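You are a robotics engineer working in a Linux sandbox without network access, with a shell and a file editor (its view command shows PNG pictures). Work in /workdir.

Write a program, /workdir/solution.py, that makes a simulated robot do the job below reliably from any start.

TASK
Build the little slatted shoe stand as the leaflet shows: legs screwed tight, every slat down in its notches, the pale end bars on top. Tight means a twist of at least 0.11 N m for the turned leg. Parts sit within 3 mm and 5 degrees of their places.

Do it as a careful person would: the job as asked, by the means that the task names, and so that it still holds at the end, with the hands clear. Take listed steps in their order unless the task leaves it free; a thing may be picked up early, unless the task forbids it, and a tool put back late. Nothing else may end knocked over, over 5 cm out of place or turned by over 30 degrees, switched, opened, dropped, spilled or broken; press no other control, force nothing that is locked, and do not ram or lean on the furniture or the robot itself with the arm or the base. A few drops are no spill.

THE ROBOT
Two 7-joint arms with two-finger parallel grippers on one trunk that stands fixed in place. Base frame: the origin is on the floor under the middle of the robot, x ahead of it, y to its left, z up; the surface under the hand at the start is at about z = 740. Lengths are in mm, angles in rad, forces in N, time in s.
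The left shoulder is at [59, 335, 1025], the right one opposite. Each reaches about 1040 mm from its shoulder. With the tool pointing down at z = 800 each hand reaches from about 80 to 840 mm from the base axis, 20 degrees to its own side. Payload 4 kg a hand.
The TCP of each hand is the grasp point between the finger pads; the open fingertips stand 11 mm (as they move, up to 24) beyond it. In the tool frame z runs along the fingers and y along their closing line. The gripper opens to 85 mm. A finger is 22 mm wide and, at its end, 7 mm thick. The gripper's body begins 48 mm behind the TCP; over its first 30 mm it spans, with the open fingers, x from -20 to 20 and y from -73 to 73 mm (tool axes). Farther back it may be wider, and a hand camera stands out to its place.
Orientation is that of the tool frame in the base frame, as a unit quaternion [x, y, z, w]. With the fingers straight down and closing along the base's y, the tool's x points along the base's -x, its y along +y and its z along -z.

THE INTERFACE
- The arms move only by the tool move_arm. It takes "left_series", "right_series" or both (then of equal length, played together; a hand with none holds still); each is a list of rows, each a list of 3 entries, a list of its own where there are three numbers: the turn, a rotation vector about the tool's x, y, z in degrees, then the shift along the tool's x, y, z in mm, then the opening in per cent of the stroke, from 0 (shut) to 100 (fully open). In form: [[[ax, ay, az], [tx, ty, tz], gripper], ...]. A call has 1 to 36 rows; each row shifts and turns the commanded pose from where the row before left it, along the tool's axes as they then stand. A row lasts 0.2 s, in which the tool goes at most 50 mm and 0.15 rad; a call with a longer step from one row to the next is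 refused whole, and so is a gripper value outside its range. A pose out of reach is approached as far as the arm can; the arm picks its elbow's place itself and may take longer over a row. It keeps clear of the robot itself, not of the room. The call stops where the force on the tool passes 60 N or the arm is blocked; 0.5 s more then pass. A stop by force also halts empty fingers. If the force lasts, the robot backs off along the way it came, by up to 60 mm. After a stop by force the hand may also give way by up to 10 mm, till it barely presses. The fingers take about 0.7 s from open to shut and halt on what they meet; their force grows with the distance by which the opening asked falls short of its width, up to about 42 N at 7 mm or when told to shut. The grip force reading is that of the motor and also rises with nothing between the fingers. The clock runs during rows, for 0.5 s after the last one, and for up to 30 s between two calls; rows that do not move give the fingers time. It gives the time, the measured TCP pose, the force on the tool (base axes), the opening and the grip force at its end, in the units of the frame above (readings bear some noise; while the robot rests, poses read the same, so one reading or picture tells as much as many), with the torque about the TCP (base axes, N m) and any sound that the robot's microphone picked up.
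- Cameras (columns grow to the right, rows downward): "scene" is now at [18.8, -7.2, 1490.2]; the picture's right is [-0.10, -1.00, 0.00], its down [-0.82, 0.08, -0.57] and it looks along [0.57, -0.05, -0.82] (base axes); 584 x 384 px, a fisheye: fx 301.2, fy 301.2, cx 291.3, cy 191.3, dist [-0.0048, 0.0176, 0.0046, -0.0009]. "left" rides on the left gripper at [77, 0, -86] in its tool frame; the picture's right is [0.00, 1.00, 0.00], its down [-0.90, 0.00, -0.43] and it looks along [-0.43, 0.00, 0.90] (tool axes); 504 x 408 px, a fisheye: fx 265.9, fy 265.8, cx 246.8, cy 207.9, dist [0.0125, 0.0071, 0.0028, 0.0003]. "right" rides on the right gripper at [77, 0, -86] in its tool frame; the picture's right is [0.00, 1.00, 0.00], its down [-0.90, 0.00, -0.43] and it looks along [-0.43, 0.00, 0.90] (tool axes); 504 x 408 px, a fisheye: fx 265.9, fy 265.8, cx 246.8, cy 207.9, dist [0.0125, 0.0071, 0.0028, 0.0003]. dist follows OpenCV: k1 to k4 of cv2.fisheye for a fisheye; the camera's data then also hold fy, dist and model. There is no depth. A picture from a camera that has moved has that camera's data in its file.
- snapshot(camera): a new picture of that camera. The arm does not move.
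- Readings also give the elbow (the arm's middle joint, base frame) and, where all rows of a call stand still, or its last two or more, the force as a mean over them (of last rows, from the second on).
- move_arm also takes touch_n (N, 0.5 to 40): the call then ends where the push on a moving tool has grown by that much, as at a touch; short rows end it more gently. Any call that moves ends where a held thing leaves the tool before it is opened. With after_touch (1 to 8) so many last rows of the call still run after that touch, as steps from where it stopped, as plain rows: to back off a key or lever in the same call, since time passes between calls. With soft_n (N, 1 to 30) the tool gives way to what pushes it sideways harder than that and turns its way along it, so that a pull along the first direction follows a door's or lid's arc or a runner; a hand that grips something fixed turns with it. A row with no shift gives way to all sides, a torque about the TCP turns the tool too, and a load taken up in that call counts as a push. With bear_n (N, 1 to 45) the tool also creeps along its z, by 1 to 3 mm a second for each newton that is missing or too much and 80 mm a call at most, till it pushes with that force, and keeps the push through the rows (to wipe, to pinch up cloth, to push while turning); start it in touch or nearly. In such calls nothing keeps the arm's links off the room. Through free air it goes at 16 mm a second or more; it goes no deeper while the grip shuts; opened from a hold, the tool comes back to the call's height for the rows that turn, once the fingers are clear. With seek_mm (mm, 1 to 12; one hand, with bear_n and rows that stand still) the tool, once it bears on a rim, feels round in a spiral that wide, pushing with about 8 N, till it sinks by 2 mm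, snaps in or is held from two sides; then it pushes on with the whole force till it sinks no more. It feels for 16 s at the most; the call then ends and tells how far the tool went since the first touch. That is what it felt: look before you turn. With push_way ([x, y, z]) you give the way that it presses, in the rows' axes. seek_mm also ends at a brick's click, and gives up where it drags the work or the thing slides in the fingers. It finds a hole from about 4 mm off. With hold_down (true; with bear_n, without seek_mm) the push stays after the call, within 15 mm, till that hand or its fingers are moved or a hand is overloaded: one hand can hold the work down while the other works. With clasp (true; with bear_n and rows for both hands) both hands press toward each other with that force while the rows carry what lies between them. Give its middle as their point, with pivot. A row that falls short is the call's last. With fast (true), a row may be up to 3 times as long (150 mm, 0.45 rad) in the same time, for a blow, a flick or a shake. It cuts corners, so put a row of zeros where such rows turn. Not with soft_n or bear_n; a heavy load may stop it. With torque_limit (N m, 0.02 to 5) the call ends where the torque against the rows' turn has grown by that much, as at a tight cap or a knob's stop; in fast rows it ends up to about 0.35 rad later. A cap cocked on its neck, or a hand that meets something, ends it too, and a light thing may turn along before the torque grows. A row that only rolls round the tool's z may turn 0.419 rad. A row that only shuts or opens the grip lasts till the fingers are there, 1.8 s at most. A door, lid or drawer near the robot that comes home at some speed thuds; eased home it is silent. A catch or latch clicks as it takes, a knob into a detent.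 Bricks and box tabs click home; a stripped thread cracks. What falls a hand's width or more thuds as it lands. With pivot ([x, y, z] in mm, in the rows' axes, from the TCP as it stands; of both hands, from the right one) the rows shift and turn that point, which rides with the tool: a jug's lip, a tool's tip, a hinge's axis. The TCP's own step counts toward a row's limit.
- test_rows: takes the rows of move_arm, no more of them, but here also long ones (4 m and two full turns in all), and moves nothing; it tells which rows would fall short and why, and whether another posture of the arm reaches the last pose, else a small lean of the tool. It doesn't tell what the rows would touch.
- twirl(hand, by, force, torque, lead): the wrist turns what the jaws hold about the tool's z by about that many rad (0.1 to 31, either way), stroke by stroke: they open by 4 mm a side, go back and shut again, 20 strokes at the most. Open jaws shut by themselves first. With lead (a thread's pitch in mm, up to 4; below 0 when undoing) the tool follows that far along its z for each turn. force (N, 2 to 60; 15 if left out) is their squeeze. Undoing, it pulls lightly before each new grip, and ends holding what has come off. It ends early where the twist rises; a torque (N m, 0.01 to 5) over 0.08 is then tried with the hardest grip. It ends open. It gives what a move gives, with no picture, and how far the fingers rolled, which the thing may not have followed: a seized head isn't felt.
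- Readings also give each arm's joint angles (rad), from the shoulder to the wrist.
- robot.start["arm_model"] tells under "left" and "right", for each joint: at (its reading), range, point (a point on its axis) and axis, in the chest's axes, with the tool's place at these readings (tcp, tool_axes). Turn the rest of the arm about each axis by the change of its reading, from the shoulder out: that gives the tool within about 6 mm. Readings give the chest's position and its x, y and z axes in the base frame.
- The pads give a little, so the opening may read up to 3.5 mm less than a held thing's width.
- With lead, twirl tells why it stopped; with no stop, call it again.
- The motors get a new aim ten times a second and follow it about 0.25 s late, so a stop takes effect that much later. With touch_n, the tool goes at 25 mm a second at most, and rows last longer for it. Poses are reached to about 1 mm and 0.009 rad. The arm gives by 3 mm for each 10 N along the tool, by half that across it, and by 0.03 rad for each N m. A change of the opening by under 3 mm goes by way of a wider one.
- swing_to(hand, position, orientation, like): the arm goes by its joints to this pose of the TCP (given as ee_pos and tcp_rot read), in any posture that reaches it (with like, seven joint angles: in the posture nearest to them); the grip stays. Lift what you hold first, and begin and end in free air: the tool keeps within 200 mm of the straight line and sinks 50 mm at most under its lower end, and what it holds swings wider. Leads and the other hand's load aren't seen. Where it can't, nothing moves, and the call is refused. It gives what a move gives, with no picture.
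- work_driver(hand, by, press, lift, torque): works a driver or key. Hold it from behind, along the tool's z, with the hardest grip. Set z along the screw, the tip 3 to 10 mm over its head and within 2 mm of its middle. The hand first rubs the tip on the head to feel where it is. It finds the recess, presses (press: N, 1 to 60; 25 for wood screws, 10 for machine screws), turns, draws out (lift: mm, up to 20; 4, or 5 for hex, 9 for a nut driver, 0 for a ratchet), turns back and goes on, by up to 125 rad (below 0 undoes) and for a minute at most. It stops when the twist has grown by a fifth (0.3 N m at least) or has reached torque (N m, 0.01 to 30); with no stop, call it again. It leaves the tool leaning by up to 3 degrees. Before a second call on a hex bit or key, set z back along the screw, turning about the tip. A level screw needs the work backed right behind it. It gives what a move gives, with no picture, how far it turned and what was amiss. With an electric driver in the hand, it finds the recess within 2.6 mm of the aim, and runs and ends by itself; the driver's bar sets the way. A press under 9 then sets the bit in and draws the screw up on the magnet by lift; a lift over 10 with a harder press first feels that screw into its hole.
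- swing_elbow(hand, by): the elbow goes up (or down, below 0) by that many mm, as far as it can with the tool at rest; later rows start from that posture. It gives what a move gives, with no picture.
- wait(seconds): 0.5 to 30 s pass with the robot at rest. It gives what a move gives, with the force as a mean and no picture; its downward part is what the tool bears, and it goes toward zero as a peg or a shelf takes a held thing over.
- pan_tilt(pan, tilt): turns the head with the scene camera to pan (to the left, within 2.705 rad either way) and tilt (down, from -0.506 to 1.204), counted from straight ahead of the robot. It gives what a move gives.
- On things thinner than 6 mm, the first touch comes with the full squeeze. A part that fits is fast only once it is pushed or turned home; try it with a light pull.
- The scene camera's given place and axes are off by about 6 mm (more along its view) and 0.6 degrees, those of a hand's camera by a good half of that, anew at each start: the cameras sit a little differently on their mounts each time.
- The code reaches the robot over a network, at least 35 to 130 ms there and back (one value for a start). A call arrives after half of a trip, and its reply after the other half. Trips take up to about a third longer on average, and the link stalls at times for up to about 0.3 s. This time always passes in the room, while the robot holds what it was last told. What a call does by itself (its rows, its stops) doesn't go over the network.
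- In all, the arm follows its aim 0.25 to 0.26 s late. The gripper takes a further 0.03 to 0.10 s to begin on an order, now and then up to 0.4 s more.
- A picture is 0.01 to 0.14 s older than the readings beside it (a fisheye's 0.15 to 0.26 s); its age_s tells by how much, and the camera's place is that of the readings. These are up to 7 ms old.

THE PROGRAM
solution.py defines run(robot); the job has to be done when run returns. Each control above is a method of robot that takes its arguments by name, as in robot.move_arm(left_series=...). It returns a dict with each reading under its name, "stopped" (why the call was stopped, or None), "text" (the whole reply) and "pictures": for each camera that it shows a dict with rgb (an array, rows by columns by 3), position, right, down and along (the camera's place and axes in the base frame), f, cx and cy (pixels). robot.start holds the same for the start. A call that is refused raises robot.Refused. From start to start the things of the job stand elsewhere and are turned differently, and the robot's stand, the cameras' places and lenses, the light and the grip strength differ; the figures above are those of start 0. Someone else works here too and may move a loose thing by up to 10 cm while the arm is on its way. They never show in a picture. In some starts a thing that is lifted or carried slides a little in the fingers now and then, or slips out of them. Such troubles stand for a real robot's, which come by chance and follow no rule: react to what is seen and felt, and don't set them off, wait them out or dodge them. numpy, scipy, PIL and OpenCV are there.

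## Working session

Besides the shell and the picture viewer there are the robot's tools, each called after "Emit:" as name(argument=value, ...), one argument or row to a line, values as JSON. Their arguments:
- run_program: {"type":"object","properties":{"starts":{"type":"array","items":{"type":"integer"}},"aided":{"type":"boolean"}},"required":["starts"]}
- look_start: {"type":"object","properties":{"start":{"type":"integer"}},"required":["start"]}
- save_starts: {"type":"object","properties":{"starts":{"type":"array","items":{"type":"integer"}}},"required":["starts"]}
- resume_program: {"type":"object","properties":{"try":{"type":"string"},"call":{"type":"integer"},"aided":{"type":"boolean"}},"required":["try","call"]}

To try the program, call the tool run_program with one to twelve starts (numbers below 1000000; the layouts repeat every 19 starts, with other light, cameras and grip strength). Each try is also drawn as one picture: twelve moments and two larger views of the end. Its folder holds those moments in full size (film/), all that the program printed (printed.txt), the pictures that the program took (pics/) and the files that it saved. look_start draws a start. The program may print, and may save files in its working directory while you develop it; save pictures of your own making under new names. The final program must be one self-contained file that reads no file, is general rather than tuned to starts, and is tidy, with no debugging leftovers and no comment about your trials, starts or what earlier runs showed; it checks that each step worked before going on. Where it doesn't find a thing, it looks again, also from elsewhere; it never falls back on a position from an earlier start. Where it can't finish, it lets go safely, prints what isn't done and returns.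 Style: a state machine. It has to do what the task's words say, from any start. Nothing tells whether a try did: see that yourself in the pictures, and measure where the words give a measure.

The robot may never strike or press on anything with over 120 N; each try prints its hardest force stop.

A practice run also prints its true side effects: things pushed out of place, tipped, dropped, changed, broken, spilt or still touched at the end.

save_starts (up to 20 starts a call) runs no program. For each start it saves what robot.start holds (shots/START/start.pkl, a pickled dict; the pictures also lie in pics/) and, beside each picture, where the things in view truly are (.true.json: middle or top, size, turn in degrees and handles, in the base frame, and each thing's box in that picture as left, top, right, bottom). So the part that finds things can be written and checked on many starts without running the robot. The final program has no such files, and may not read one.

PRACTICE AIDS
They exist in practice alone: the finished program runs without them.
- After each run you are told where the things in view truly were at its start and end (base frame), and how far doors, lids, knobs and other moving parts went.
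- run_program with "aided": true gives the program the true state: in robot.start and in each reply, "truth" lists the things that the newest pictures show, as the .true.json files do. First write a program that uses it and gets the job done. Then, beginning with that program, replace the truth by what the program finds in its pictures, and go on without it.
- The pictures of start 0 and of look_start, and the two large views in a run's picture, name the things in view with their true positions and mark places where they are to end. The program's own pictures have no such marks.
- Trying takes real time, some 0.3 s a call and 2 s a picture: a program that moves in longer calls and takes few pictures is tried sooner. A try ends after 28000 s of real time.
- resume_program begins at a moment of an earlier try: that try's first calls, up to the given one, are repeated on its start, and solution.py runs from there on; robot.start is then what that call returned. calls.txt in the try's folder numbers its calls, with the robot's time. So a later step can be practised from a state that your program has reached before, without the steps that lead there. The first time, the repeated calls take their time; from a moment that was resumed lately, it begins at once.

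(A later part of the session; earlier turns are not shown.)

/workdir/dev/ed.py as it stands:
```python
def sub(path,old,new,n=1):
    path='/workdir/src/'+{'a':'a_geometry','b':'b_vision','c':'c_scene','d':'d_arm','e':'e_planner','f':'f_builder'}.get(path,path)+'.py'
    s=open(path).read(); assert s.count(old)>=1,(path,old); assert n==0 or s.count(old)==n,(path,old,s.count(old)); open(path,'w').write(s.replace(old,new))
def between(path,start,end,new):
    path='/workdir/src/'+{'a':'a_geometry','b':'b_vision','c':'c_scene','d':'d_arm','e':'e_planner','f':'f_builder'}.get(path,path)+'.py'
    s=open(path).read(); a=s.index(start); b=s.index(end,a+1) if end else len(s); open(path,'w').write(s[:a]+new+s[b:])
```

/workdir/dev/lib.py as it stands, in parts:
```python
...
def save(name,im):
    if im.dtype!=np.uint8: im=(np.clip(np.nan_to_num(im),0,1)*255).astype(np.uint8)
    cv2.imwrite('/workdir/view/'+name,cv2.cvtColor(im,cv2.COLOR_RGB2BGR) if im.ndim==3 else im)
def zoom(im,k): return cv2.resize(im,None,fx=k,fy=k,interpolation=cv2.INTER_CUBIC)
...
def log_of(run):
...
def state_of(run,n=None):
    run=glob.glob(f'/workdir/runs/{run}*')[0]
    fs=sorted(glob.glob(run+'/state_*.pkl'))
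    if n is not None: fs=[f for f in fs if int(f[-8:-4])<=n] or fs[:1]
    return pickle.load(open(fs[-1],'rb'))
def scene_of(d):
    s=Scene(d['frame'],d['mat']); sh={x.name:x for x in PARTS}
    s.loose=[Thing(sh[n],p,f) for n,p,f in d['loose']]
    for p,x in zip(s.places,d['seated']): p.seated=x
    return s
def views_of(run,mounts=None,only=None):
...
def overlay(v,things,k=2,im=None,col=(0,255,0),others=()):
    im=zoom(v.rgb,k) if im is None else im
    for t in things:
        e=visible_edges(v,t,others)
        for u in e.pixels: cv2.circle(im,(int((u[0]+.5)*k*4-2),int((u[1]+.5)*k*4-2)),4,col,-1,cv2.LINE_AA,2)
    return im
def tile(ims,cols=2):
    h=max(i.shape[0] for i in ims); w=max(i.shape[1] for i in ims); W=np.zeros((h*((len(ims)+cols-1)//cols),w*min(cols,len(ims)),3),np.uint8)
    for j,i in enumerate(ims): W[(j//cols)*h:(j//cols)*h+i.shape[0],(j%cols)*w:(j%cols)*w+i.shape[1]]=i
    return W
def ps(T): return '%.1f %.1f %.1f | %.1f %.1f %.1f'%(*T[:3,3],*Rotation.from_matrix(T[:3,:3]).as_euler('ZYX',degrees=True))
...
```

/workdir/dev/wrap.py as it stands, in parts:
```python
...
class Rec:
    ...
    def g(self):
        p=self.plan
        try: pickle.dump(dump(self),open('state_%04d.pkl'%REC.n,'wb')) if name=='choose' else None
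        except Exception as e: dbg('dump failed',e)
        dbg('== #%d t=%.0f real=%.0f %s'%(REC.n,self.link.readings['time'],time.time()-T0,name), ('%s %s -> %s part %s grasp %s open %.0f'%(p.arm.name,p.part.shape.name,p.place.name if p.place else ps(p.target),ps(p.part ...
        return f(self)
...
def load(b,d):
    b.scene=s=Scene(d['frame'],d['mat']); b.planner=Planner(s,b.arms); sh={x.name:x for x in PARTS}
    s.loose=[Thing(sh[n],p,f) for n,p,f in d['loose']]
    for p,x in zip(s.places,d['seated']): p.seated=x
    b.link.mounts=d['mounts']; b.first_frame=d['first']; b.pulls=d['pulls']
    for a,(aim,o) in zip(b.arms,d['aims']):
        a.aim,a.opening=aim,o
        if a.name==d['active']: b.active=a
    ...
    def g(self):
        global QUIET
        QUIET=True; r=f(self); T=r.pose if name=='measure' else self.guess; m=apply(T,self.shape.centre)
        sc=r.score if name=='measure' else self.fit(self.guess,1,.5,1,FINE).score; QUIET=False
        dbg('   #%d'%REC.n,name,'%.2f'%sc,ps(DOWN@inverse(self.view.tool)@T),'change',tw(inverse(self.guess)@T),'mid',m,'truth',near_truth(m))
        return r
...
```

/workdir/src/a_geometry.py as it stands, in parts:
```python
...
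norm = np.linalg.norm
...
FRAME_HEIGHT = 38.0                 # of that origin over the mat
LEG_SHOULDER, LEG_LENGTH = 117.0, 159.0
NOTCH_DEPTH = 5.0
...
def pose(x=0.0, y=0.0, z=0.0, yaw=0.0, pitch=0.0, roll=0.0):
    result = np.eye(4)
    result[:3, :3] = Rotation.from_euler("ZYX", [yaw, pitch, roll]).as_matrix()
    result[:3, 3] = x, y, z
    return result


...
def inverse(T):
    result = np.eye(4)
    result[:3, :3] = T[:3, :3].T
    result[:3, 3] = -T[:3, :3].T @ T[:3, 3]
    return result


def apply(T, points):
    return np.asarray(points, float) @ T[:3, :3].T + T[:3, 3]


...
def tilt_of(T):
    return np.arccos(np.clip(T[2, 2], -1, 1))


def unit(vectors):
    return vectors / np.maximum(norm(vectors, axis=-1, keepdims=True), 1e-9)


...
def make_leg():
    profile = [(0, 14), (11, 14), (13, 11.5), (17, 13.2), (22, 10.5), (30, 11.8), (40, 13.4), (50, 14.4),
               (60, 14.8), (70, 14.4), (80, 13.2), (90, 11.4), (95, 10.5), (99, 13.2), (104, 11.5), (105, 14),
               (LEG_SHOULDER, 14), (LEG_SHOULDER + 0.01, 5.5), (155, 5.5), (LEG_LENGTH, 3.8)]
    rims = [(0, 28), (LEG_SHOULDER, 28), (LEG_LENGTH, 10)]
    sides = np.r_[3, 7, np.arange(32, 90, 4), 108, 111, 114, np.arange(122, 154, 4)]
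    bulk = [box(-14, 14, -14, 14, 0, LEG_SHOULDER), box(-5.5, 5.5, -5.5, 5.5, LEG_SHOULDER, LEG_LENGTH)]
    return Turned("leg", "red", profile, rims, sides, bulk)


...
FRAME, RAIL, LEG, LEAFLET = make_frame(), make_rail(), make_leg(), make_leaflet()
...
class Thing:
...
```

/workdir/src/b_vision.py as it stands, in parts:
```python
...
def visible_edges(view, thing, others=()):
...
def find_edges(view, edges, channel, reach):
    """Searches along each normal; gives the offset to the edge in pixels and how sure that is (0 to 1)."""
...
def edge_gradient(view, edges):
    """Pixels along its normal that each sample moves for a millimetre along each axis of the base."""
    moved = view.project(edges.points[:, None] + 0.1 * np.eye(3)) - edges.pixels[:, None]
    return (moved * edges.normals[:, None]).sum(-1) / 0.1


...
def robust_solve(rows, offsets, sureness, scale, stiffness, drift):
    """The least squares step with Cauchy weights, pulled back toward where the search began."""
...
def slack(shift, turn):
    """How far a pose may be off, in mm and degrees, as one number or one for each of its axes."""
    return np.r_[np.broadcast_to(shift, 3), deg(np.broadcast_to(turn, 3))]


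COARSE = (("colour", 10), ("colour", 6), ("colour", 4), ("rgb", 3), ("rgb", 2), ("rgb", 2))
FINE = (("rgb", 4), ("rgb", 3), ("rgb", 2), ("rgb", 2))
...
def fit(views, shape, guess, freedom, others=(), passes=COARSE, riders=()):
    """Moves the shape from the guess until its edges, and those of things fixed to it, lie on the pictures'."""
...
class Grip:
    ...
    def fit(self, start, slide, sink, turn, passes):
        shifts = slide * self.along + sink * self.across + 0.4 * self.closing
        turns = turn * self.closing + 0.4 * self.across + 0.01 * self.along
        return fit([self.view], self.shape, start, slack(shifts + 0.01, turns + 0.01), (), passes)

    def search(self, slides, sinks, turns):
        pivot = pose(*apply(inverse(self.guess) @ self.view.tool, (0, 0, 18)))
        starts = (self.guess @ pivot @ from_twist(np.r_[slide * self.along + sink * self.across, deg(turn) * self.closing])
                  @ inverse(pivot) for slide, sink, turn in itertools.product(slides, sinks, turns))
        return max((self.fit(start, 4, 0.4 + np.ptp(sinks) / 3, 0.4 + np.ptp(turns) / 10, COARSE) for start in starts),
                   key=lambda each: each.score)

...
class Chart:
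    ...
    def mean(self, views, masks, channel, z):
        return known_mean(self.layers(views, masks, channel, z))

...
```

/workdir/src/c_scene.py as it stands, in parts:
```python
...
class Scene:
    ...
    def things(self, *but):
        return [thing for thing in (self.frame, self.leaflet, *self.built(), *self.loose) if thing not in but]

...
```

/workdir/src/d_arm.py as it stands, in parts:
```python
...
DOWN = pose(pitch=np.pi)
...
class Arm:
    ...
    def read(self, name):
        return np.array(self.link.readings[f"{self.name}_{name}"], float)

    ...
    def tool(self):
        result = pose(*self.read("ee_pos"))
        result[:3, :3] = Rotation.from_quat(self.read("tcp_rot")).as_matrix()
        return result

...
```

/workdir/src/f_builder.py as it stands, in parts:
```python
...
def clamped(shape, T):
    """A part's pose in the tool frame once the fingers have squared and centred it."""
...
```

```bash
cd /workdir/dev; cat > t12.py <<'E'
from lib import *
d=state_of('009_start3',160); V,log=views_of('009_start3',d['mounts'],[162,168,170,179])
for k,v in V.items():
    for t in v.truth or []:
        if 'leg' in t['name']: print(k,t)
print(log[175][2]['text']); print(log[174][2]['text'])
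ims=[overlay(V[162],[Thing(LEG,pose(593.2,211.8,749))],2), overlay(V[179],[Thing(LEG,pose(627.3,132.2,789.5))],2)]
v=V[168]; ims.append(overlay(v,[Thing(LEG,v.tool@DOWN@pose(0,0,-120.0))],2)); ims.append(zoom(V[170].rgb,2))
save('m.png',tile([i[100:750,150:850] for i in ims]))
E
OMP_NUM_THREADS=1 python t12.py; cat ../shots/3/pics/000_scene.true.json | python -c "
import json,sys
d=json.load(sys.stdin)
print(d.keys())
for t in d['things']:
    if 'slat' not in t['name']: print(t)
"
```

```text
162 {'name': 'turned leg', 'centre': [652.0, 367.0, 828.0], 'size': [30.0, 30.0, 159.0], 'yaw': 178.0, 'tilt': 0, 'foot_top_z': [749.0, 908.0]}
168 {'name': 'turned leg', 'centre': [652.0, 367.0, 828.0], 'size': [30.0, 30.0, 159.0], 'yaw': 178.0, 'tilt': 0, 'foot_top_z': [749.0, 908.0]}
170 {'name': 'turned leg', 'centre': [652.0, 367.0, 828.0], 'size': [30.0, 30.0, 159.0], 'yaw': 178.0, 'tilt': 0, 'foot_top_z': [749.0, 908.0]}
179 {'name': 'turned leg', 'centre': [652.0, 367.0, 828.0], 'size': [30.0, 30.0, 159.0], 'yaw': 178.0, 'tilt': 0, 'foot_top_z': [749.0, 908.0]}
time: 408.3
left_ee_pos: [626.3, 133.4, 910.7]
left_tcp_rot: [-0.67, 0.743, -0.001, -0.001]
left_ft_force: [1.2, 0.2, 0.1]
left_mean force: [0.15, -0.26, 0.01]
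left_torque: [0.01, -0.01, 0.03]
left_width: 41.7
left_gripper_force: 0.1
left_joint angles: [0.171, 0.827, -0.349, 1.084, 0.264, 1.271, 1.18]
left_elbow: [365.0, 283.9, 1308.6]
right_ee_pos: [250.1, -559.9, 1100.1]
right_tcp_rot: [0.966, 0.26, 0.001, 0.002]
right_ft_force: [0.0, 1.4, -0.4]
right_mean force: [-0.03, -0.1, 0.12]
right_torque: [0.0, 0.02, 0.0]
right_width: 85.2
right_gripper_force: 0.0
right_joint angles: [-0.22, -0.065, 0.623, 1.737, 0.04, 1.454, 1.361]
right_elbow: [34.0, -330.5, 1446.9]
chest position: [-0.2, -0.1, 1024.9]
chest axes: [[1.0, 0.0, 0.0], [0.0, 1.0, 0.0], [0.0, 0.0, 1.0]]
head pan, tilt: [0.0, 0.949]
fingers rolled: 2.077
strokes: 3
stopped: the twist at the wrist rose to the torque asked for
time: 382.9
left_ee_pos: [626.8, 133.9, 910.4]
left_tcp_rot: [0.175, 0.984, -0.003, -0.001]
left_ft_force: [-1.2, 0.1, 1.0]
left_mean force: [0.02, 0.09, 0.2]
left_torque: [0.02, 0.01, 0.0]
left_width: 41.7
left_gripper_force: 0.1
left_joint angles: [0.012, 0.918, -0.759, 1.072, 0.586, 1.353, 2.817]
left_elbow: [394.6, 332.4, 1282.8]
right_ee_pos: [250.1, -559.9, 1100.1]
right_tcp_rot: [0.966, 0.26, 0.001, 0.002]
right_ft_force: [-0.4, 0.7, 0.0]
right_mean force: [-0.03, 0.04, 0.01]
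right_torque: [-0.01, -0.04, 0.0]
right_width: 85.2
right_gripper_force: 0.0
right_joint angles: [-0.218, -0.065, 0.623, 1.737, 0.04, 1.454, 1.361]
right_elbow: [34.0, -330.5, 1446.9]
chest position: [-0.2, -0.1, 1024.9]
chest axes: [[1.0, 0.0, 0.0], [0.0, 1.0, 0.0], [0.0, 0.0, 1.0]]
head pan, tilt: [0.0, 0.949]
fingers rolled: 16.581
strokes: 6
dict_keys(['time_s', 'things'])
{'name': 'notched rail', 'centre': [491.0, -369.0, 760.0], 'size': [334.0, 30.0, 22.0], 'yaw': 0.0, 'tilt': 0, 'foot_top_z': [749.0, 771.0], 'box': [391, 146, 427, 243]}
{'name': 'pale end bar', 'centre': [571.0, -242.0, 755.0], 'size': [154.0, 28.0, 13.0], 'yaw': 0.0, 'tilt': 0, 'foot_top_z': [749.0, 762.0], 'box': [356, 150, 373, 193]}
{'name': 'notched rail', 'centre': [507.0, -428.0, 760.0], 'size': [334.0, 30.0, 22.0], 'yaw': -4.0, 'tilt': 0, 'foot_top_z': [749.0, 771.0], 'box': [409, 143, 440, 237]}
{'name': 'pale end bar', 'centre': [520.0, -530.0, 746.0], 'size': [154.0, 28.0, 13.0], 'yaw': -11.0, 'tilt': 0, 'foot_top_z': [740.0, 753.0], 'box': [441, 164, 456, 206]}
{'name': 'turned leg', 'centre': [652.0, 367.0, 828.0], 'size': [30.0, 30.0, 159.0], 'yaw': 178.0, 'tilt': 0, 'foot_top_z': [749.0, 908.0], 'box': [160, 121, 183, 161]}
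```

View /workdir/view/m.png

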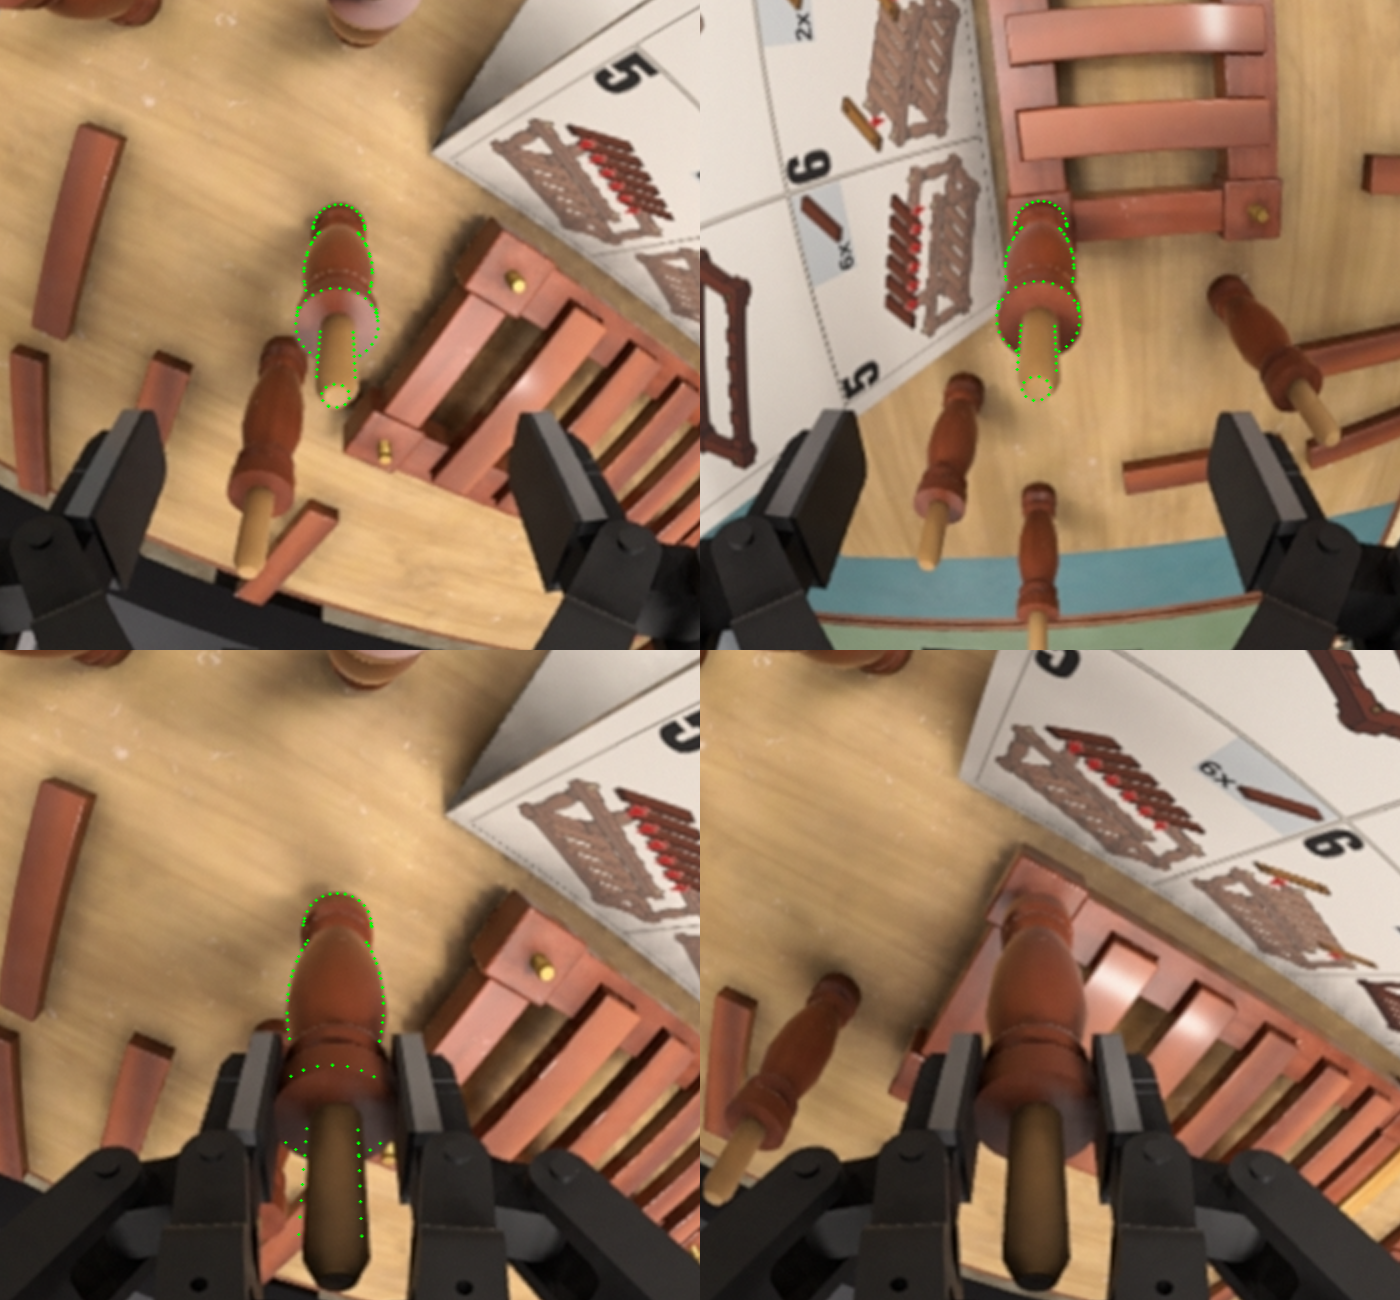

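```bash
cd /workdir/dev; cat > t13.py <<'E'
from lib import *
import re
data={z:[] for z in (0,117,159)}
for run in ['009_start3','009_start6','009_start9','009_start1']:
    d=state_of(run,60); s=scene_of(d)
    txt=open(f'/workdir/runs/{run}/debug.txt').read()
    n0=int(re.search(r'== #(\d+) .* look \w+ leg',txt).group(1))
    V,log=views_of(run,d['mounts'],range(n0+3))
    V=[v for k,v in V.items() if v.tool is not None]
    for leg in [t for t in s.loose if t.shape is LEG and tilt_of(t.pose)<0.05]:
        others=s.things(leg)
        near=[v for v in V if norm(v.eye-leg.middle)<330 and len(visible_edges(v,leg,others).pixels)>60]
        if len(near)<2: continue
        f=fit(near,LEG,leg.pose,slack((2,2,0.01),0.01),others,FINE); leg.pose=f.pose
        for v in near:
            e=visible_edges(v,leg,others); off,sure=find_edges(v,e,'rgb',4); g=edge_gradient(v,e)
            loc=apply(inverse(leg.pose),e.points); rad=unit(loc*(1,1,0))@leg.pose[:3,:3].T
            for z in data:
                m=(np.abs(loc[:,2]-z)<0.02)&(sure>0.5)
                data[z]+=list(np.c_[g[m,2],(g*rad).sum(1)[m],off[m]])
for z,a in data.items():
    a=np.array(a); print(z,len(a),robust_solve(a[:,:2],a[:,2],np.ones(len(a)),0.5,np.ones(2)*1e-3,np.zeros(2)))
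    near=a[:,0]*a[:,1]<0
    for m in (near,~near):
        b=a[m]; print('  ',m.sum(),robust_solve(b[:,:2],b[:,2],np.ones(len(b)),0.5,np.ones(2)*1e-3,np.zeros(2)))
E
OMP_NUM_THREADS=1 timeout 500 python t13.py; grep -h "turned leg\|notched rail\|pale end" ../start0/pics/*.json | head
```

```text
0 969 [0.09 0.18]
   871 [0.03 0.16]
   98 [-0.57  0.28]
117 1597 [1.03 0.43]
   819 [1.13 0.51]
   778 [1.21 0.35]
159 612 [ 0.01 -0.3 ]
   303 [-0.06 -0.31]
   309 [ 0.21 -0.4 ]
```

```bash
cd /workdir; for r in 1 6; do echo "#### $r"; awk '/look .* leg ->/{f=1} f' runs/009_start$r/debug.txt | grep -v "seat lower" | head -$((r==1?22:75)) | cut -c1-260; done
```

```text
#### 1
== #134 t=252 real=275 look left leg -> leg 4 part 420.4 335.0 749.0 | 0.0 -0.0 -0.0 grasp 0.0 0.0 121.0 | -150.0 -0.0 0.0 open 50
   #136 fit leg 0.87 n80 420.7 335.8 751.9 | 0.0 0.3 0.2  moved 0.29 0.75 2.86 | 0.21 0.29 -0.00
   #136 fit leg 0.76 n80 420.2 335.0 749.0 | 0.0 0.0 0.0  moved -0.50 -0.77 0.00 | 0.02 0.00 0.00
== #136 t=255 real=278 grasp 
   #139 feel False tool-goal [-0.98  0.22 -0.  ] rot [-0.08  0.21 -0.02] F [ 0.2 -0.1  0.6] T [-0.02 -0.02  0.01] z 870.0 stretch 389 q7 -4/-40
== #141 t=264 real=283 measure 
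   #142 measure 0.68 -0.9 0.7 -118.5 | -0.0 -0.3 0.1 change -0.38 0.70 2.37 | 0.07 -0.04 0.00 mid [420.79 335.52 862.38] truth ([338.0, 289.0, 828.0], 12.0, [749.0, 908.0])
== #142 t=264 real=285 insert 
   #144 as_before 0.84 -0.9 0.0 -118.5 | -0.0 -0.3 0.0 change 0.00 0.00 0.00 | 0.00 0.00 0.00 mid [574.79 232.84 889.27] truth ([515.0, 183.0, 789.0], 90.0, [782.0, 796.0])
   #144 fit frame 0.93 n164 515.2 82.9 787.0 | 90.1 -0.0 -0.0  moved -0.21 0.04 0.00 | -0.00 0.00 -0.03
   #147 feel True tool-goal [ 0.02  0.39 14.44] rot [-0.06 -0.   -0.01] F [ 0.1 -0.2  1.1] T [0.   0.06 0.02] z 919.0 stretch 560 q7 -20/-52
   #149 as_before 0.81 -0.9 -0.0 -118.5 | -0.0 -0.3 0.0 change 0.00 0.00 0.00 | 0.00 0.00 0.00 mid [574.69 232.94 889.47] truth ([515.0, 184.0, 789.0], 90.0, [782.0, 796.0])
   #149 fit frame 0.91 n178 515.4 83.3 787.0 | 90.2 -0.0 -0.0  moved 0.40 -0.14 0.00 | -0.00 -0.00 0.12
   #152 feel True tool-goal [ 0.2   0.46 14.34] rot [-0.06 -0.    0.22] F [ 0.1  1.  -0.3] T [ 0.04  0.04 -0.01] z 918.9 stretch 560 q7 -20/-51
   #154 as_before 0.81 -0.9 -0.0 -118.5 | -0.0 -0.3 0.0 change 0.00 0.00 0.00 | 0.00 0.00 0.00 mid [574.39 234.24 889.67] truth ([514.0, 184.0, 789.0], 90.0, [782.0, 796.0])
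   #154 fit frame 0.90 n170 515.0 83.8 787.0 | 90.4 -0.0 -0.0  moved 0.57 0.40 0.00 | -0.00 -0.00 0.21
   #157 feel True tool-goal [-0.04  0.28 23.13] rot [-0.03 -0.11 -0.15] F [-0.2  0.   0.6] T [ 0.03  0.03 -0.01] z 927.7 stretch 561 q7 -21/-52
   #159 as_before 0.85 -0.9 -0.0 -118.5 | -0.0 -0.3 0.0 change 0.00 0.00 0.00 | 0.00 0.00 0.00 mid [571.21 233.48 889.67] truth ([514.0, 184.0, 789.0], 90.0, [782.0, 796.0])
   #159 fit frame 0.85 n173 514.8 83.9 787.0 | 90.4 -0.0 -0.0  moved 0.03 0.13 0.00 | -0.00 -0.00 -0.05
   #162 feel True tool-goal [-0.34 -0.6  14.23] rot [ 0.05  0.03 -0.2 ] F [ 0.3 -0.2  0.2] T [ 0.09 -0.19  0.02] z 918.8 stretch 560 q7 -21/-52
   #164 as_before 0.83 -0.9 0.0 -118.5 | -0.0 -0.3 0.0 change 0.00 0.00 0.00 | 0.00 0.00 0.00 mid [573.41 232.38 890.17] truth ([513.0, 183.0, 789.0], 90.0, [782.0, 796.0])
   #164 fit frame 0.90 n154 514.3 82.6 787.0 | 90.6 -0.0 -0.0  moved -1.25 0.52 -0.00 | -0.00 0.00 0.20
#### 6
== #182 t=335 real=342 look left leg -> leg 4 part 672.7 393.1 749.0 | -0.0 -0.0 -0.0 grasp 0.0 0.0 121.0 | -150.0 -0.0 0.0 open 50
   #185 fit leg 0.93 n83 673.5 394.8 753.3 | -0.0 0.3 -0.2  moved 0.81 1.70 4.27 | -0.18 0.32 -0.00
   #185 fit leg 0.83 n85 672.8 394.2 749.0 | 0.0 -0.0 0.0  moved -0.77 -0.61 0.00 | 0.00 -0.01 0.00
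== #185 t=345 real=349 grasp 
   #188 feel False tool-goal [0.85 1.83 0.1 ] rot [ 0.06 -0.23 -0.13] F [ 0.7  1.2 -0.4] T [-0.01  0.04 -0.01] z 870.1 stretch 634 q7 -44/-34
== #190 t=354 real=354 measure 
   #191 measure 0.70 2.3 1.1 -121.7 | 0.0 0.1 0.6 change -0.01 1.13 -0.28 | 0.56 0.28 0.00 mid [672.49 394.26 859.23] truth ([557.0, 511.0, 828.0], -107.0, [749.0, 908.0])
== #191 t=354 real=356 insert 
   #193 as_before 0.53 2.3 0.0 -121.7 | -0.0 0.1 0.0 change 0.00 0.00 0.00 | 0.00 0.00 0.00 mid [625.76 233.43 890.42] truth ([567.0, 183.0, 789.0], -90.0, [782.0, 796.0])
   #193 fit frame 0.90 n242 565.5 83.1 787.0 | 89.8 0.0 -0.0  moved -0.21 -0.13 -0.00 | 0.00 0.00 -0.15
   #196 feel True tool-goal [ 0.31  0.04 15.12] rot [-0.25  0.27  0.14] F [-0.3  0.   0.6] T [0.02 0.06 0.  ] z 922.7 stretch 610 q7 -33/-20
   #198 as_before 0.59 2.3 -0.0 -121.7 | -0.0 0.1 0.0 change 0.00 0.00 0.00 | 0.00 0.00 0.00 mid [626.25 233.34 889.62] truth ([567.0, 183.0, 789.0], -90.0, [782.0, 796.0])
   #198 fit frame 0.93 n241 565.5 82.9 787.0 | 89.8 0.0 -0.0  moved -0.27 -0.04 0.00 | 0.00 0.00 0.02
   #201 feel True tool-goal [ 0.42 -0.41 15.32] rot [-0.14  0.27  0.15] F [0.3 0.2 0.5] T [ 0.01 -0.01 -0.01] z 922.9 stretch 610 q7 -33/-20
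   #203 as_before 0.63 2.3 0.0 -121.7 | -0.0 0.1 0.0 change 0.00 0.00 0.00 | 0.00 0.00 0.00 mid [625.85 232.44 888.82] truth ([567.0, 183.0, 789.0], -90.0, [782.0, 796.0])
   #203 fit frame 0.93 n251 565.4 83.6 787.0 | 89.8 0.0 -0.0  moved 0.68 0.10 -0.00 | 0.00 0.00 0.03
   #206 feel True tool-goal [ 0.31 -0.23  6.12] rot [-0.02  0.27 -0.27] F [-0.7 -0.1  0.2] T [0. 0. 0.] z 913.7 stretch 606 q7 -34/-20
== #206 t=377 real=378 screw 
   #207 twirl fingers rolled: 16.057 / strokes: 6
   #208 twirl fingers rolled: 2.496 / strokes: 3 / stopped: the twist at the wrist rose to the torque asked for
== #208 t=466 real=466 verify 
   #212 fit frame 0.87 n168 568.7 87.9 787.0 | 89.6 0.0 -0.0  moved 4.40 -3.32 0.00 | -0.00 -0.00 -0.25
   #212 fit leg 0.79 n85 629.6 236.5 792.2 | 89.6 0.0 -0.3  moved -0.99 0.19 3.32 | -0.25 -0.03 -0.00
   seat leg 4 False -0.99 0.19 3.32 | -0.25 -0.03 -0.00
>> #212 verify: leg 4 doesn't sit in its place
== #212 t=470 real=469 recover 
== #212 t=470 real=469 survey 
   #237 fit frame 0.87 n884 569.0 87.1 787.0 | 89.7 0.0 -0.0  moved -0.88 -0.23 -0.00 | 0.00 0.00 0.12
>> #237 loose: 6 x slat, 4 x leg, 2 x rail, 2 x end bar
== #237 t=514 real=502 choose 
== #237 t=514 real=502 look left leg -> leg 4 part 629.6 236.6 789.0 | -0.0 0.4 0.0 grasp 0.0 0.0 121.0 | -150.0 -0.0 0.0 open 50
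   #240 fit leg 0.73 n91 629.7 237.1 792.7 | -0.0 -0.0 0.0  moved 0.07 0.53 3.68 | -0.02 -0.44 -0.00
== #240 t=527 real=509 grasp 
   #243 feel False tool-goal [-0.43  0.55  0.02] rot [ 0.13 -0.1   0.34] F [-0.4 -0.1 -0.3] T [ 0.03  0.03 -0.01] z 913.7 stretch 609 q7 -60/-49
== #245 t=536 real=515 measure 
   #246 measure 0.72 -2.0 -0.2 -121.4 | -0.0 -0.2 0.0 change -1.74 -0.19 0.05 | 0.01 -0.25 -0.00 mid [631.1  238.61 901.93] truth ([577.0, 195.0, 811.0], -90.0, [799.0, 824.0])
== #246 t=536 real=515 insert 
   #248 as_before 0.78 -2.0 -0.0 -121.4 | 0.0 -0.2 0.0 change 0.00 0.00 0.00 | 0.00 0.00 0.00 mid [629.61 236.86 889.44] truth ([575.0, 189.0, 801.0], -90.0, [790.0, 813.0])
   #248 fit frame 0.61 n212 571.1 87.5 787.0 | 90.3 0.0 -0.0  moved 0.48 -2.19 0.00 | 0.00 -0.00 0.63
   #251 feel True tool-goal [0.94 0.49 7.04] rot [0.03 0.02 0.21] F [ 0.8  1.1 -2.1] T [-0.01  0.03 -0.03] z 914.3 stretch 607 q7 -61/-50
== #251 t=544 real=526 screw 
   #252 twirl fingers rolled: 0.017 / strokes: 2 / stopped: the twist at the wrist rose to the torque asked for
== #252 t=555 real=536 verify 
   #256 fit frame 0.83 n257 572.0 84.7 787.0 | 90.9 0.0 -0.0  moved -2.87 -0.83 -0.00 | 0.00 -0.00 0.51
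   #256 fit leg 0.73 n82 630.0 236.7 789.5 | 90.9 -0.0 -0.0  moved 1.17 -0.28 0.61 | 0.02 -0.08 -0.00
   seat leg 4 True 1.17 -0.28 0.61 | 0.02 -0.08 -0.00
>> #256 leg 4 is in
== #256 t=559 real=539 choose 
== #256 t=559 real=539 look left leg -> 440.5 -37.4 749.0 | 90.0 -0.0 0.0 part 604.0 430.6 749.0 | -0.0 -0.0 -0.0 grasp 0.0 0.0 121.0 | -150.0 -0.0 0.0 open 50
   #258 fit leg 0.83 n82 604.3 430.7 752.4 | -0.0 0.2 -0.2  moved 0.27 0.01 3.38 | -0.23 0.23 0.00
   #258 fit leg 0.80 n83 603.6 430.4 749.0 | 0.0 -0.0 -0.0  moved -0.67 -0.27 0.00 | -0.01 -0.01 0.00
== #258 t=562 real=541 grasp 
   #261 feel False tool-goal [ 1.09 -0.7   0.6 ] rot [ 0.01 -0.   -0.02] F [-0.1 -0.2 -0.6] T [ 0.   -0.02 -0.01] z 870.6 stretch 572 q7 -45/-30
== #263 t=571 real=546 measure 
   #264 measure 0.73 0.1 -0.6 -121.4 | 0.0 1.0 0.0 change -0.46 -0.57 0.28 | 0.03 1.03 0.00 mid [602.58 429.97 858.47] truth ([557.0, 511.0, 828.0], -107.0, [749.0, 908.0])
== #264 t=571 real=547 set_down 
   #265 move_arm left hand out of reach, approached as far as the arm can: row 19 (row 19: joint 1 at its end (1 is at the shoulder); short by 14.0 mm and 0.035 rad)
>> #265 set_down: the left arm: out of reach
== #265 t=576 real=550 recover 
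== #265 t=576 real=550 set_down 
   #266 move_arm left hand out of reach, approached as far as the arm can: row 4 (row 4: joint 1 at its end (1 is at the shoulder); short by 4.0 mm and 0.122 rad)
>> #266 set_down: the left arm: out of reach
== #266 t=577 real=551 recover 
== #266 t=577 real=551 set_down 
   #267 move_arm left hand out of reach, approached as far as the arm can: row 2 (row 2: joint 1 at its end (1 is at the shoulder); short by 9.0 mm and 0.122 rad)
>> #267 set_down: the left arm: out of reach
== #267 t=578 real=552 recover 
== #267 t=578 real=552 set_down 
   #268 move_arm left hand out of reach, approached as far as the arm can: row 1 (row 1: joint 1 at its end (1 is at the shoulder); short by 4.0 mm and 0.07 rad)
>> #268 set_down: the left arm: out of reach
== #268 t=579 real=553 recover 
== #268 t=579 real=553 set_down 
   #269 move_arm left hand out of reach, approached as far as the arm can: row 2 (row 2: joint 1 at its end (1 is at the shoulder); short by 8.0 mm and 0.105 rad)
>> #269 set_down: the left arm: out of reach
== #269 t=580 real=554 recover 
```

```bash
cd /workdir/dev; cat > t14.py <<'E'
from lib import *
log=log_of('009_start6')
am=log[0][2]['arm_model']
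for k,v in am.items():
    print(k)
    if isinstance(v,dict):
        for a,b in v.items(): print('  ',a,np.array(b).round(3).tolist())
    else: print(v)
last={}
for k,(n,kw,r) in enumerate(log[:272]):
    last.update(r)
    if k>176 and n!='snapshot' and (k<215 or k>236): print(k,n,np.degrees(last['left_joint angles']).round(),np.round(last['left_ee_pos']),np.round(last['left_elbow']))
E
OMP_NUM_THREADS=1 timeout 500 python t14.py
```

```text
left
   at [0.588, 0.135, 1.044, 1.581, -0.116, 1.491, -2.682]
   range [[-3.054, 3.054], [-2.199, 2.199], [-3.054, 3.054], [0.035, 2.531], [-3.054, 3.054], [-2.042, 2.042], [-3.054, 3.054]]
   point [[60.0, 330.0, -128.4], [63.0, 334.5, 0.0], [90.1, 324.1, 208.5], [116.4, 302.7, 416.2], [305.3, 389.4, 399.3], [400.0, 436.1, 391.0], [400.3, 436.2, 223.6]]
   axis [[0.0, 0.0, -1.0], [0.555, 0.832, 0.0], [0.112, -0.075, 0.991], [-0.433, 0.894, 0.116], [0.893, 0.443, -0.078], [-0.444, 0.896, 0.001], [0.002, 0.001, -1.0]]Traceback (most recent call last):
  File "/workdir/dev/t14.py", line 7, in <module>
    for a,b in v.items(): print('  ',a,np.array(b).round(3).tolist())
                                       ~~~~~~~~~~~~~~~~~^^^
numpy._core._exceptions._UFuncOutputCastingError: Cannot cast ufunc 'multiply' output from dtype('float64') to dtype('bool') with casting rule 'same_kind'
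```

```bash
cd /workdir/dev; sed -i 's/np.array(b).round(3).tolist()/b/' t14.py; OMP_NUM_THREADS=1 timeout 500 python t14.py | cut -c1-400
```

```text
left
   at [0.588, 0.13491, 1.04353, 1.58092, -0.11641, 1.49103, -2.68152]
   range [[-3.05433, 3.05433], [-2.19911, 2.19911], [-3.05433, 3.05433], [0.03491, 2.53073], [-3.05433, 3.05433], [-2.04204, 2.04204], [-3.05433, 3.05433]]
   point [[60.0, 330.0, -128.4], [63.0, 334.5, 0.0], [90.1, 324.1, 208.5], [116.4, 302.7, 416.2], [305.3, 389.4, 399.3], [400.0, 436.1, 391.0], [400.3, 436.2, 223.6]]
   axis [[0.0, 0.0, -1.0], [0.5547, 0.832, 0.0], [0.112, -0.0746, 0.9909], [-0.4334, 0.8937, 0.1163], [0.893, 0.4432, -0.0777], [-0.4445, 0.8958, 0.0006], [0.0016, 0.0014, -1.0]]
   slides [False, False, False, False, False, False, False]
   tcp [400.5, 436.4, 81.5]
   tool_axes [[-1.0, -0.0006, -0.0016], [-0.0006, 1.0, 0.0014], [0.0016, 0.0014, -1.0]]
right
   at [0.65136, 0.28327, -0.122, 1.44129, 0.03456, 1.41913, 2.36806]
   range [[-3.05433, 3.05433], [-2.19911, 2.19911], [-3.05433, 3.05433], [0.03491, 2.53073], [-3.05433, 3.05433], [-2.04204, 2.04204], [-3.05433, 3.05433]]
   point [[60.0, -330.0, -128.4], [63.3, -334.3, 0.0], [113.9, -303.7, 202.0], [156.2, -263.5, 404.2], [299.1, -114.9, 372.9], [373.9, -41.6, 356.9], [373.8, -41.5, 189.5]]
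   axis [[0.0, 0.0, 1.0], [-0.6063, 0.7952, 0.0], [-0.2222, -0.1694, -0.9602], [-0.6948, 0.7184, 0.034], [-0.707, -0.6909, 0.1511], [-0.6989, 0.7152, -0.0002], [-0.0001, 0.0002, 1.0]]
   slides [False, False, False, False, False, False, False]
   tcp [373.8, -41.5, 47.4]
   tool_axes [[-1.0, -0.0003, -0.0001], [-0.0003, 1.0, -0.0002], [0.0001, -0.0002, -1.0]]
177 move_arm [ 55. -33.  66. 100.  30.  94.  39.] [ 250.  562. 1099.] [ -63.  518. 1382.]
178 move_arm [ 55. -33.  66. 100.  30.  94.  39.] [ 250.  562. 1099.] [ -63.  518. 1382.]
179 move_arm [ 55. -33.  66. 100.  30.  94.  39.] [ 250.  562. 1099.] [ -63.  518. 1382.]
180 move_arm [ 55. -33.  66. 100.  30.  94.  39.] [ 250.  562. 1099.] [ -60.  519. 1382.]
181 move_arm [ 55. -33.  66. 100.  30.  94.  39.] [ 250.  562. 1099.] [ -60.  519. 1382.]
183 move_arm [ 55. -33.  66. 100.  30.  94.  39.] [ 250.  562. 1099.] [ -60.  519. 1382.]
184 move_arm [154. -54. 131.  55.  37.  84. -42.] [674. 395. 940.] [ 371.  463. 1276.]
186 move_arm [153. -55. 132.  58.  38.  81. -43.] [673. 396. 916.] [ 373.  472. 1270.]
187 move_arm [153. -56. 133.  60.  38.  78. -43.] [673. 395. 896.] [ 375.  473. 1267.]
188 move_arm [153. -57. 133.  62.  39.  75. -44.] [674. 396. 870.] [ 380.  479. 1258.]
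189 move_arm [153. -57. 133.  62.  39.  75. -45.] [674. 396. 870.] [ 376.  476. 1257.]
190 move_arm [153. -56. 132.  60.  39.  79. -44.] [674. 396. 901.] [ 372.  471. 1266.]
192 move_arm [163. -50. 125.  69.  40.  79. -34.] [628. 234. 933.] [ 375.  409. 1294.]
194 move_arm [163. -50. 125.  69.  40.  79. -34.] [629. 234. 933.] [ 374.  411. 1294.]
195 move_arm [163. -51. 125.  69.  40.  78. -34.] [629. 234. 926.] [ 372.  412. 1293.]
196 move_arm [163. -51. 127.  69.  39.  78. -33.] [629. 233. 923.] [ 373.  406. 1297.]
197 move_arm [163. -50. 126.  69.  39.  79. -33.] [628. 234. 932.] [ 373.  410. 1299.]
199 move_arm [163. -50. 126.  69.  39.  79. -33.] [628. 232. 932.] [ 370.  406. 1297.]
200 move_arm [163. -51. 126.  69.  39.  78. -33.] [628. 232. 926.] [ 370.  407. 1296.]
201 move_arm [163. -51. 126.  70.  40.  78. -33.] [628. 232. 923.] [ 373.  410. 1294.]
202 move_arm [163. -50. 126.  69.  39.  79. -33.] [628. 233. 931.] [ 372.  408. 1295.]
204 move_arm [163. -50. 126.  69.  39.  79. -33.] [628. 235. 931.] [ 370.  410. 1296.]
205 move_arm [163. -51. 126.  70.  40.  78. -33.] [628. 236. 925.] [ 372.  411. 1293.]
206 move_arm [163. -52. 126.  71.  41.  77. -34.] [628. 235. 914.] [ 375.  412. 1289.]
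207 twirl [157. -70.  88.  71.  72.  98. 151.] [629. 237. 911.] [ 429.  473. 1170.]
208 twirl [157. -66.  96.  71.  65.  92.  76.] [630. 237. 910.] [ 414.  470. 1202.]
209 move_arm [157. -66.  96.  71.  65.  92.  76.] [630. 237. 910.] [ 414.  470. 1202.]
210 move_arm [157. -64.  96.  69.  64.  94.  77.] [630. 237. 934.] [ 410.  464. 1215.]
211 move_arm [159. -61.  94.  64.  62.  99.  80.] [630. 236. 980.] [ 404.  452. 1236.]
213 move_arm [ 98. -29. 100. 103.  30.  74. -26.] [ 399.  488. 1000.] [  97.  527. 1391.]
238 move_arm [ 56. -33.  65. 100.  30.  94.  39.] [ 251.  562. 1100.] [ -60.  520. 1380.]
239 move_arm [166. -47. 131.  62.  33.  85. -58.] [630. 237. 979.] [ 360.  388. 1315.]
241 move_arm [166. -47. 133.  65.  33.  81. -58.] [630. 236. 958.] [ 358.  388. 1314.]
242 move_arm [165. -48. 133.  67.  34.  78. -59.] [630. 237. 939.] [ 364.  394. 1309.]
243 move_arm [165. -49. 133.  70.  35.  75. -60.] [629. 238. 914.] [ 369.  397. 1304.]
244 move_arm [165. -49. 133.  70.  35.  75. -60.] [629. 237. 914.] [ 369.  397. 1304.]
245 move_arm [166. -48. 133.  67.  34.  79. -59.] [629. 237. 944.] [ 364.  389. 1309.]
247 move_arm [165. -48. 133.  69.  34.  76. -60.] [627. 236. 931.] [ 363.  392. 1312.]
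249 move_arm [165. -48. 133.  69.  34.  76. -60.] [628. 236. 930.] [ 364.  393. 1311.]
250 move_arm [165. -48. 133.  69.  34.  76. -60.] [629. 236. 925.] [ 364.  394. 1310.]
251 move_arm [165. -49. 133.  70.  35.  75. -61.] [629. 237. 914.] [ 369.  395. 1305.]
252 twirl [164. -50. 130.  70.  38.  75. -52.] [630. 237. 915.] [ 370.  403. 1297.]
253 move_arm [164. -50. 130.  70.  38.  75. -52.] [630. 237. 915.] [ 370.  403. 1297.]
254 move_arm [164. -49. 129.  68.  37.  78. -51.] [629. 237. 939.] [ 365.  403. 1305.]
255 move_arm [164. -47. 127.  63.  36.  85. -50.] [629. 237. 985.] [ 359.  399. 1318.]
257 move_arm [142. -46. 129.  74.  35.  76. -42.] [604. 430. 940.] [ 305.  501. 1319.]
259 move_arm [142. -47. 130.  76.  36.  73. -43.] [603. 430. 915.] [ 313.  509. 1313.]
260 move_arm [142. -49. 130.  78.  37.  71. -44.] [604. 429. 896.] [ 318.  508. 1304.]
261 move_arm [143. -50. 132.  79.  38.  67. -45.] [605. 430. 871.] [ 325.  516. 1296.]
262 move_arm [143. -50. 132.  79.  38.  67. -45.] [605. 430. 871.] [ 323.  511. 1296.]
263 move_arm [142. -48. 131.  77.  37.  71. -44.] [604. 430. 900.] [ 316.  509. 1310.]
265 move_arm [175. -57.  96.  86.  56.  87. -58.] [467.  37. 936.] [ 414.  347. 1259.]
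266 move_arm [175. -60.  93.  87.  59.  89. -47.] [461.  35. 931.] [ 420.  346. 1242.]
267 move_arm [175. -60.  93.  87.  59.  89. -40.] [461.  35. 931.] [ 420.  345. 1243.]
268 move_arm [175. -57.  96.  87.  56.  86. -36.] [460.  34. 932.] [ 410.  346. 1256.]
269 move_arm [175. -60.  93.  88.  59.  88. -31.] [457.  34. 931.] [ 423.  350. 1242.]
270 move_arm [175. -57.  97.  88.  56.  85. -26.] [458.  34. 932.] [ 408.  346. 1261.]
271 move_arm [175. -59.  94.  88.  58.  87. -24.] [457.  33. 932.] [ 417.  345. 1248.]
```

```bash
cd /workdir/dev; python - <<'E'
from ed import *
sub('a','LEG_SHOULDER, LEG_LENGTH = 117.0, 159.0','LEG_SHOULDER, LEG_LENGTH = 118.0, 159.0')
sub('a','''(104, 11.5), (105, 14),
               (LEG_SHOULDER, 14), (LEG_SHOULDER + 0.01, 5.5), (155, 5.5), (LEG_LENGTH, 3.8)]''','''(104, 11.5), (105, 14.2),
               (LEG_SHOULDER, 14.3), (LEG_SHOULDER + 0.01, 5.5), (155, 5.5), (LEG_LENGTH, 3.5)]''')
E
cat > t15.py <<'E'
from lib import *
import re
from collections import defaultdict
data=defaultdict(list); ims=[]
for run in ['009_start3','009_start6','009_start9','009_start1']:
    d=state_of(run,60)
    txt=open(f'/workdir/runs/{run}/debug.txt').read()
    m=re.search(r'== #(\d+) .* look \w+ leg.*\n.*#(\d+) fit.*\n.*fit leg \S+ \S+ (\S+) (\S+) .*\n(?:.*\n){3}\s+#(\d+) measure',txt)
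    k0,k1=int(m.group(2)),int(m.group(5))
    V,log=views_of(run,d['mounts'],[k0,k1])
    T=pose(float(m.group(3)),float(m.group(4)),749)
    f=fit([V[k0]],LEG,T,slack(3,(0.01,.01,.01)),(),COARSE[1:]); print(run,'free z',ps(f.pose),'%.2f'%f.score)
    f=fit([V[k0]],LEG,T,slack((3,3,.01),(0.01,.01,.01)),(),COARSE[1:]); print('   fixed',ps(f.pose),'%.2f'%f.score)
    r=log[k1-2][2]; h=V[k1].camera; tool=pose(*r[h+'_ee_pos']); tool[:3,:3]=Rotation.from_quat(r[h+'_tcp_rot']).as_matrix()
    held=inverse(tool)@f.pose; print('   held',ps(DOWN@held), 'width',r[h+'_width'])
    held=clamped(LEG,held); v=V[k1]
    for fr in [slack((2,2,.01),(1,1,.01)),slack((2,2,3),(1,1,.01)),slack((2,.01,.01),(.01,1,.01))]:
        g=fit([v],LEG,v.tool@held,fr,(),COARSE[1:]); print('   meas',ps(DOWN@inverse(v.tool)@g.pose),'%.2f'%g.score)
    g=fit([v],LEG,v.tool@held,slack((2,2,.01),(1,1,.01)),(),COARSE[1:])
    ims.append(overlay(v,[Thing(LEG,g.pose)],3)[330:1000,580:900])
    for vv,P in ((v,g.pose),(V[k0],f.pose)):
        e=visible_edges(vv,Thing(LEG,P)); off,sure=find_edges(vv,e,'rgb',3); gr=edge_gradient(vv,e)
        loc=apply(inverse(P),e.points); rad=unit(loc*(1,1,0))@P[:3,:3].T
        for l,o,s_,gg in zip(loc,off,sure,(gr*rad).sum(1)):
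            if s_>0.5: data[vv is v,round(l[2])].append(o/gg)
for k in sorted(data): print(k,len(data[k]),'%.2f'%np.mean(data[k]),end='; ')
save('m.png',tile(ims,4))
E
OMP_NUM_THREADS=1 timeout 500 python t15.py
```

```text
009_start3 free z 593.9 212.1 750.7 | 0.0 -0.0 -0.0 0.80
   fixed 593.2 211.8 749.0 | 0.0 -0.0 0.0 0.81
   held 0.4 -0.6 -120.7 | 149.8 -0.1 0.1 width 28.4
   meas -0.0 -0.2 -120.7 | -0.0 0.6 -0.5 0.69
   meas -0.5 -0.3 -119.2 | -0.0 0.2 -0.5 0.82
   meas -0.1 0.0 -120.7 | -0.0 0.8 -0.0 0.59
009_start6 free z 673.4 394.6 750.8 | -0.0 0.0 -0.0 0.98
   fixed 672.8 394.2 749.0 | 0.0 -0.0 0.0 0.95
   held 2.3 0.8 -121.4 | 150.0 0.2 -0.1 width 28.6
   meas 2.1 1.8 -121.4 | 0.0 0.0 0.9 0.72
   meas 1.4 1.8 -119.2 | -0.0 -0.5 1.1 0.81
   meas 3.0 0.0 -121.4 | -0.0 -0.3 0.0 0.48
009_start9 free z 464.2 242.7 749.9 | 0.0 0.0 0.0 0.89
   fixed 463.8 242.4 749.0 | 0.0 0.0 0.0 0.89
   held 0.3 -0.5 -120.3 | 150.1 0.3 0.2 width 28.8
   meas -0.1 -0.5 -120.3 | -0.0 0.2 -0.5 0.80
   meas -0.5 -0.6 -118.8 | 0.0 -0.3 -0.6 0.73
   meas -0.0 0.0 -120.3 | -0.0 0.1 -0.0 0.57
009_start1 free z 420.8 335.2 750.5 | 0.0 0.0 0.0 0.90
   fixed 420.2 335.0 749.0 | 0.0 0.0 0.0 0.89
   held -0.5 0.7 -120.9 | 149.9 0.2 -0.1 width 28.4
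   meas -0.7 1.0 -120.9 | 0.0 0.2 0.2 0.66
   meas -1.0 1.0 -119.6 | 0.0 -0.2 0.2 0.68
   meas -0.5 0.0 -120.9 | -0.0 -0.0 -0.0 0.30
(False, 0) 56 0.25; (False, 3) 8 0.21; (False, 7) 8 0.19; (False, 44) 8 -0.08; (False, 48) 8 -0.59; (False, 52) 8 -0.36; (False, 56) 8 -0.30; (False, 60) 8 -0.24; (False, 64) 8 0.23; (False, 68) 8 0.36; (False, 72) 8 0.45; (False, 76) 8 0.41; (False, 108) 8 0.32; (False, 111) 8 0.15; (False, 114) 7 0.27; (False, 118) 83 0.22; (False, 134) 2 -0.04; (False, 138) 6 0.28; (False, 142) 7 0.45; (False, 146) 8 0.49; (False, 150) 8 0.54; (False, 159) 40 0.08; (True, 0) 56 -0.03; (True, 3) 8 0.04; (True, 7) 8 0.17; (True, 36) 4 0.55; (True, 40) 8 -0.07; (True, 44) 8 -0.22; (True, 48) 8 0.01; (True, 52) 8 0.10; (True, 56) 8 0.04; (True, 60) 8 -0.10; (True, 64) 8 0.21; (True, 68) 8 0.46; (True, 72) 7 0.76; (True, 76) 6 0.58; (True, 80) 8 0.27; (True, 84) 8 0.29; (True, 118) 33 0.29; (True, 122) 5 0.35; (True, 126) 5 0.34; (True, 130) 6 0.32; (True, 134) 8 0.26; (True, 138) 8 0.17; (True, 142) 7 0.33; (True, 146) 7 0.23; (True, 150) 7 0.17; 
```

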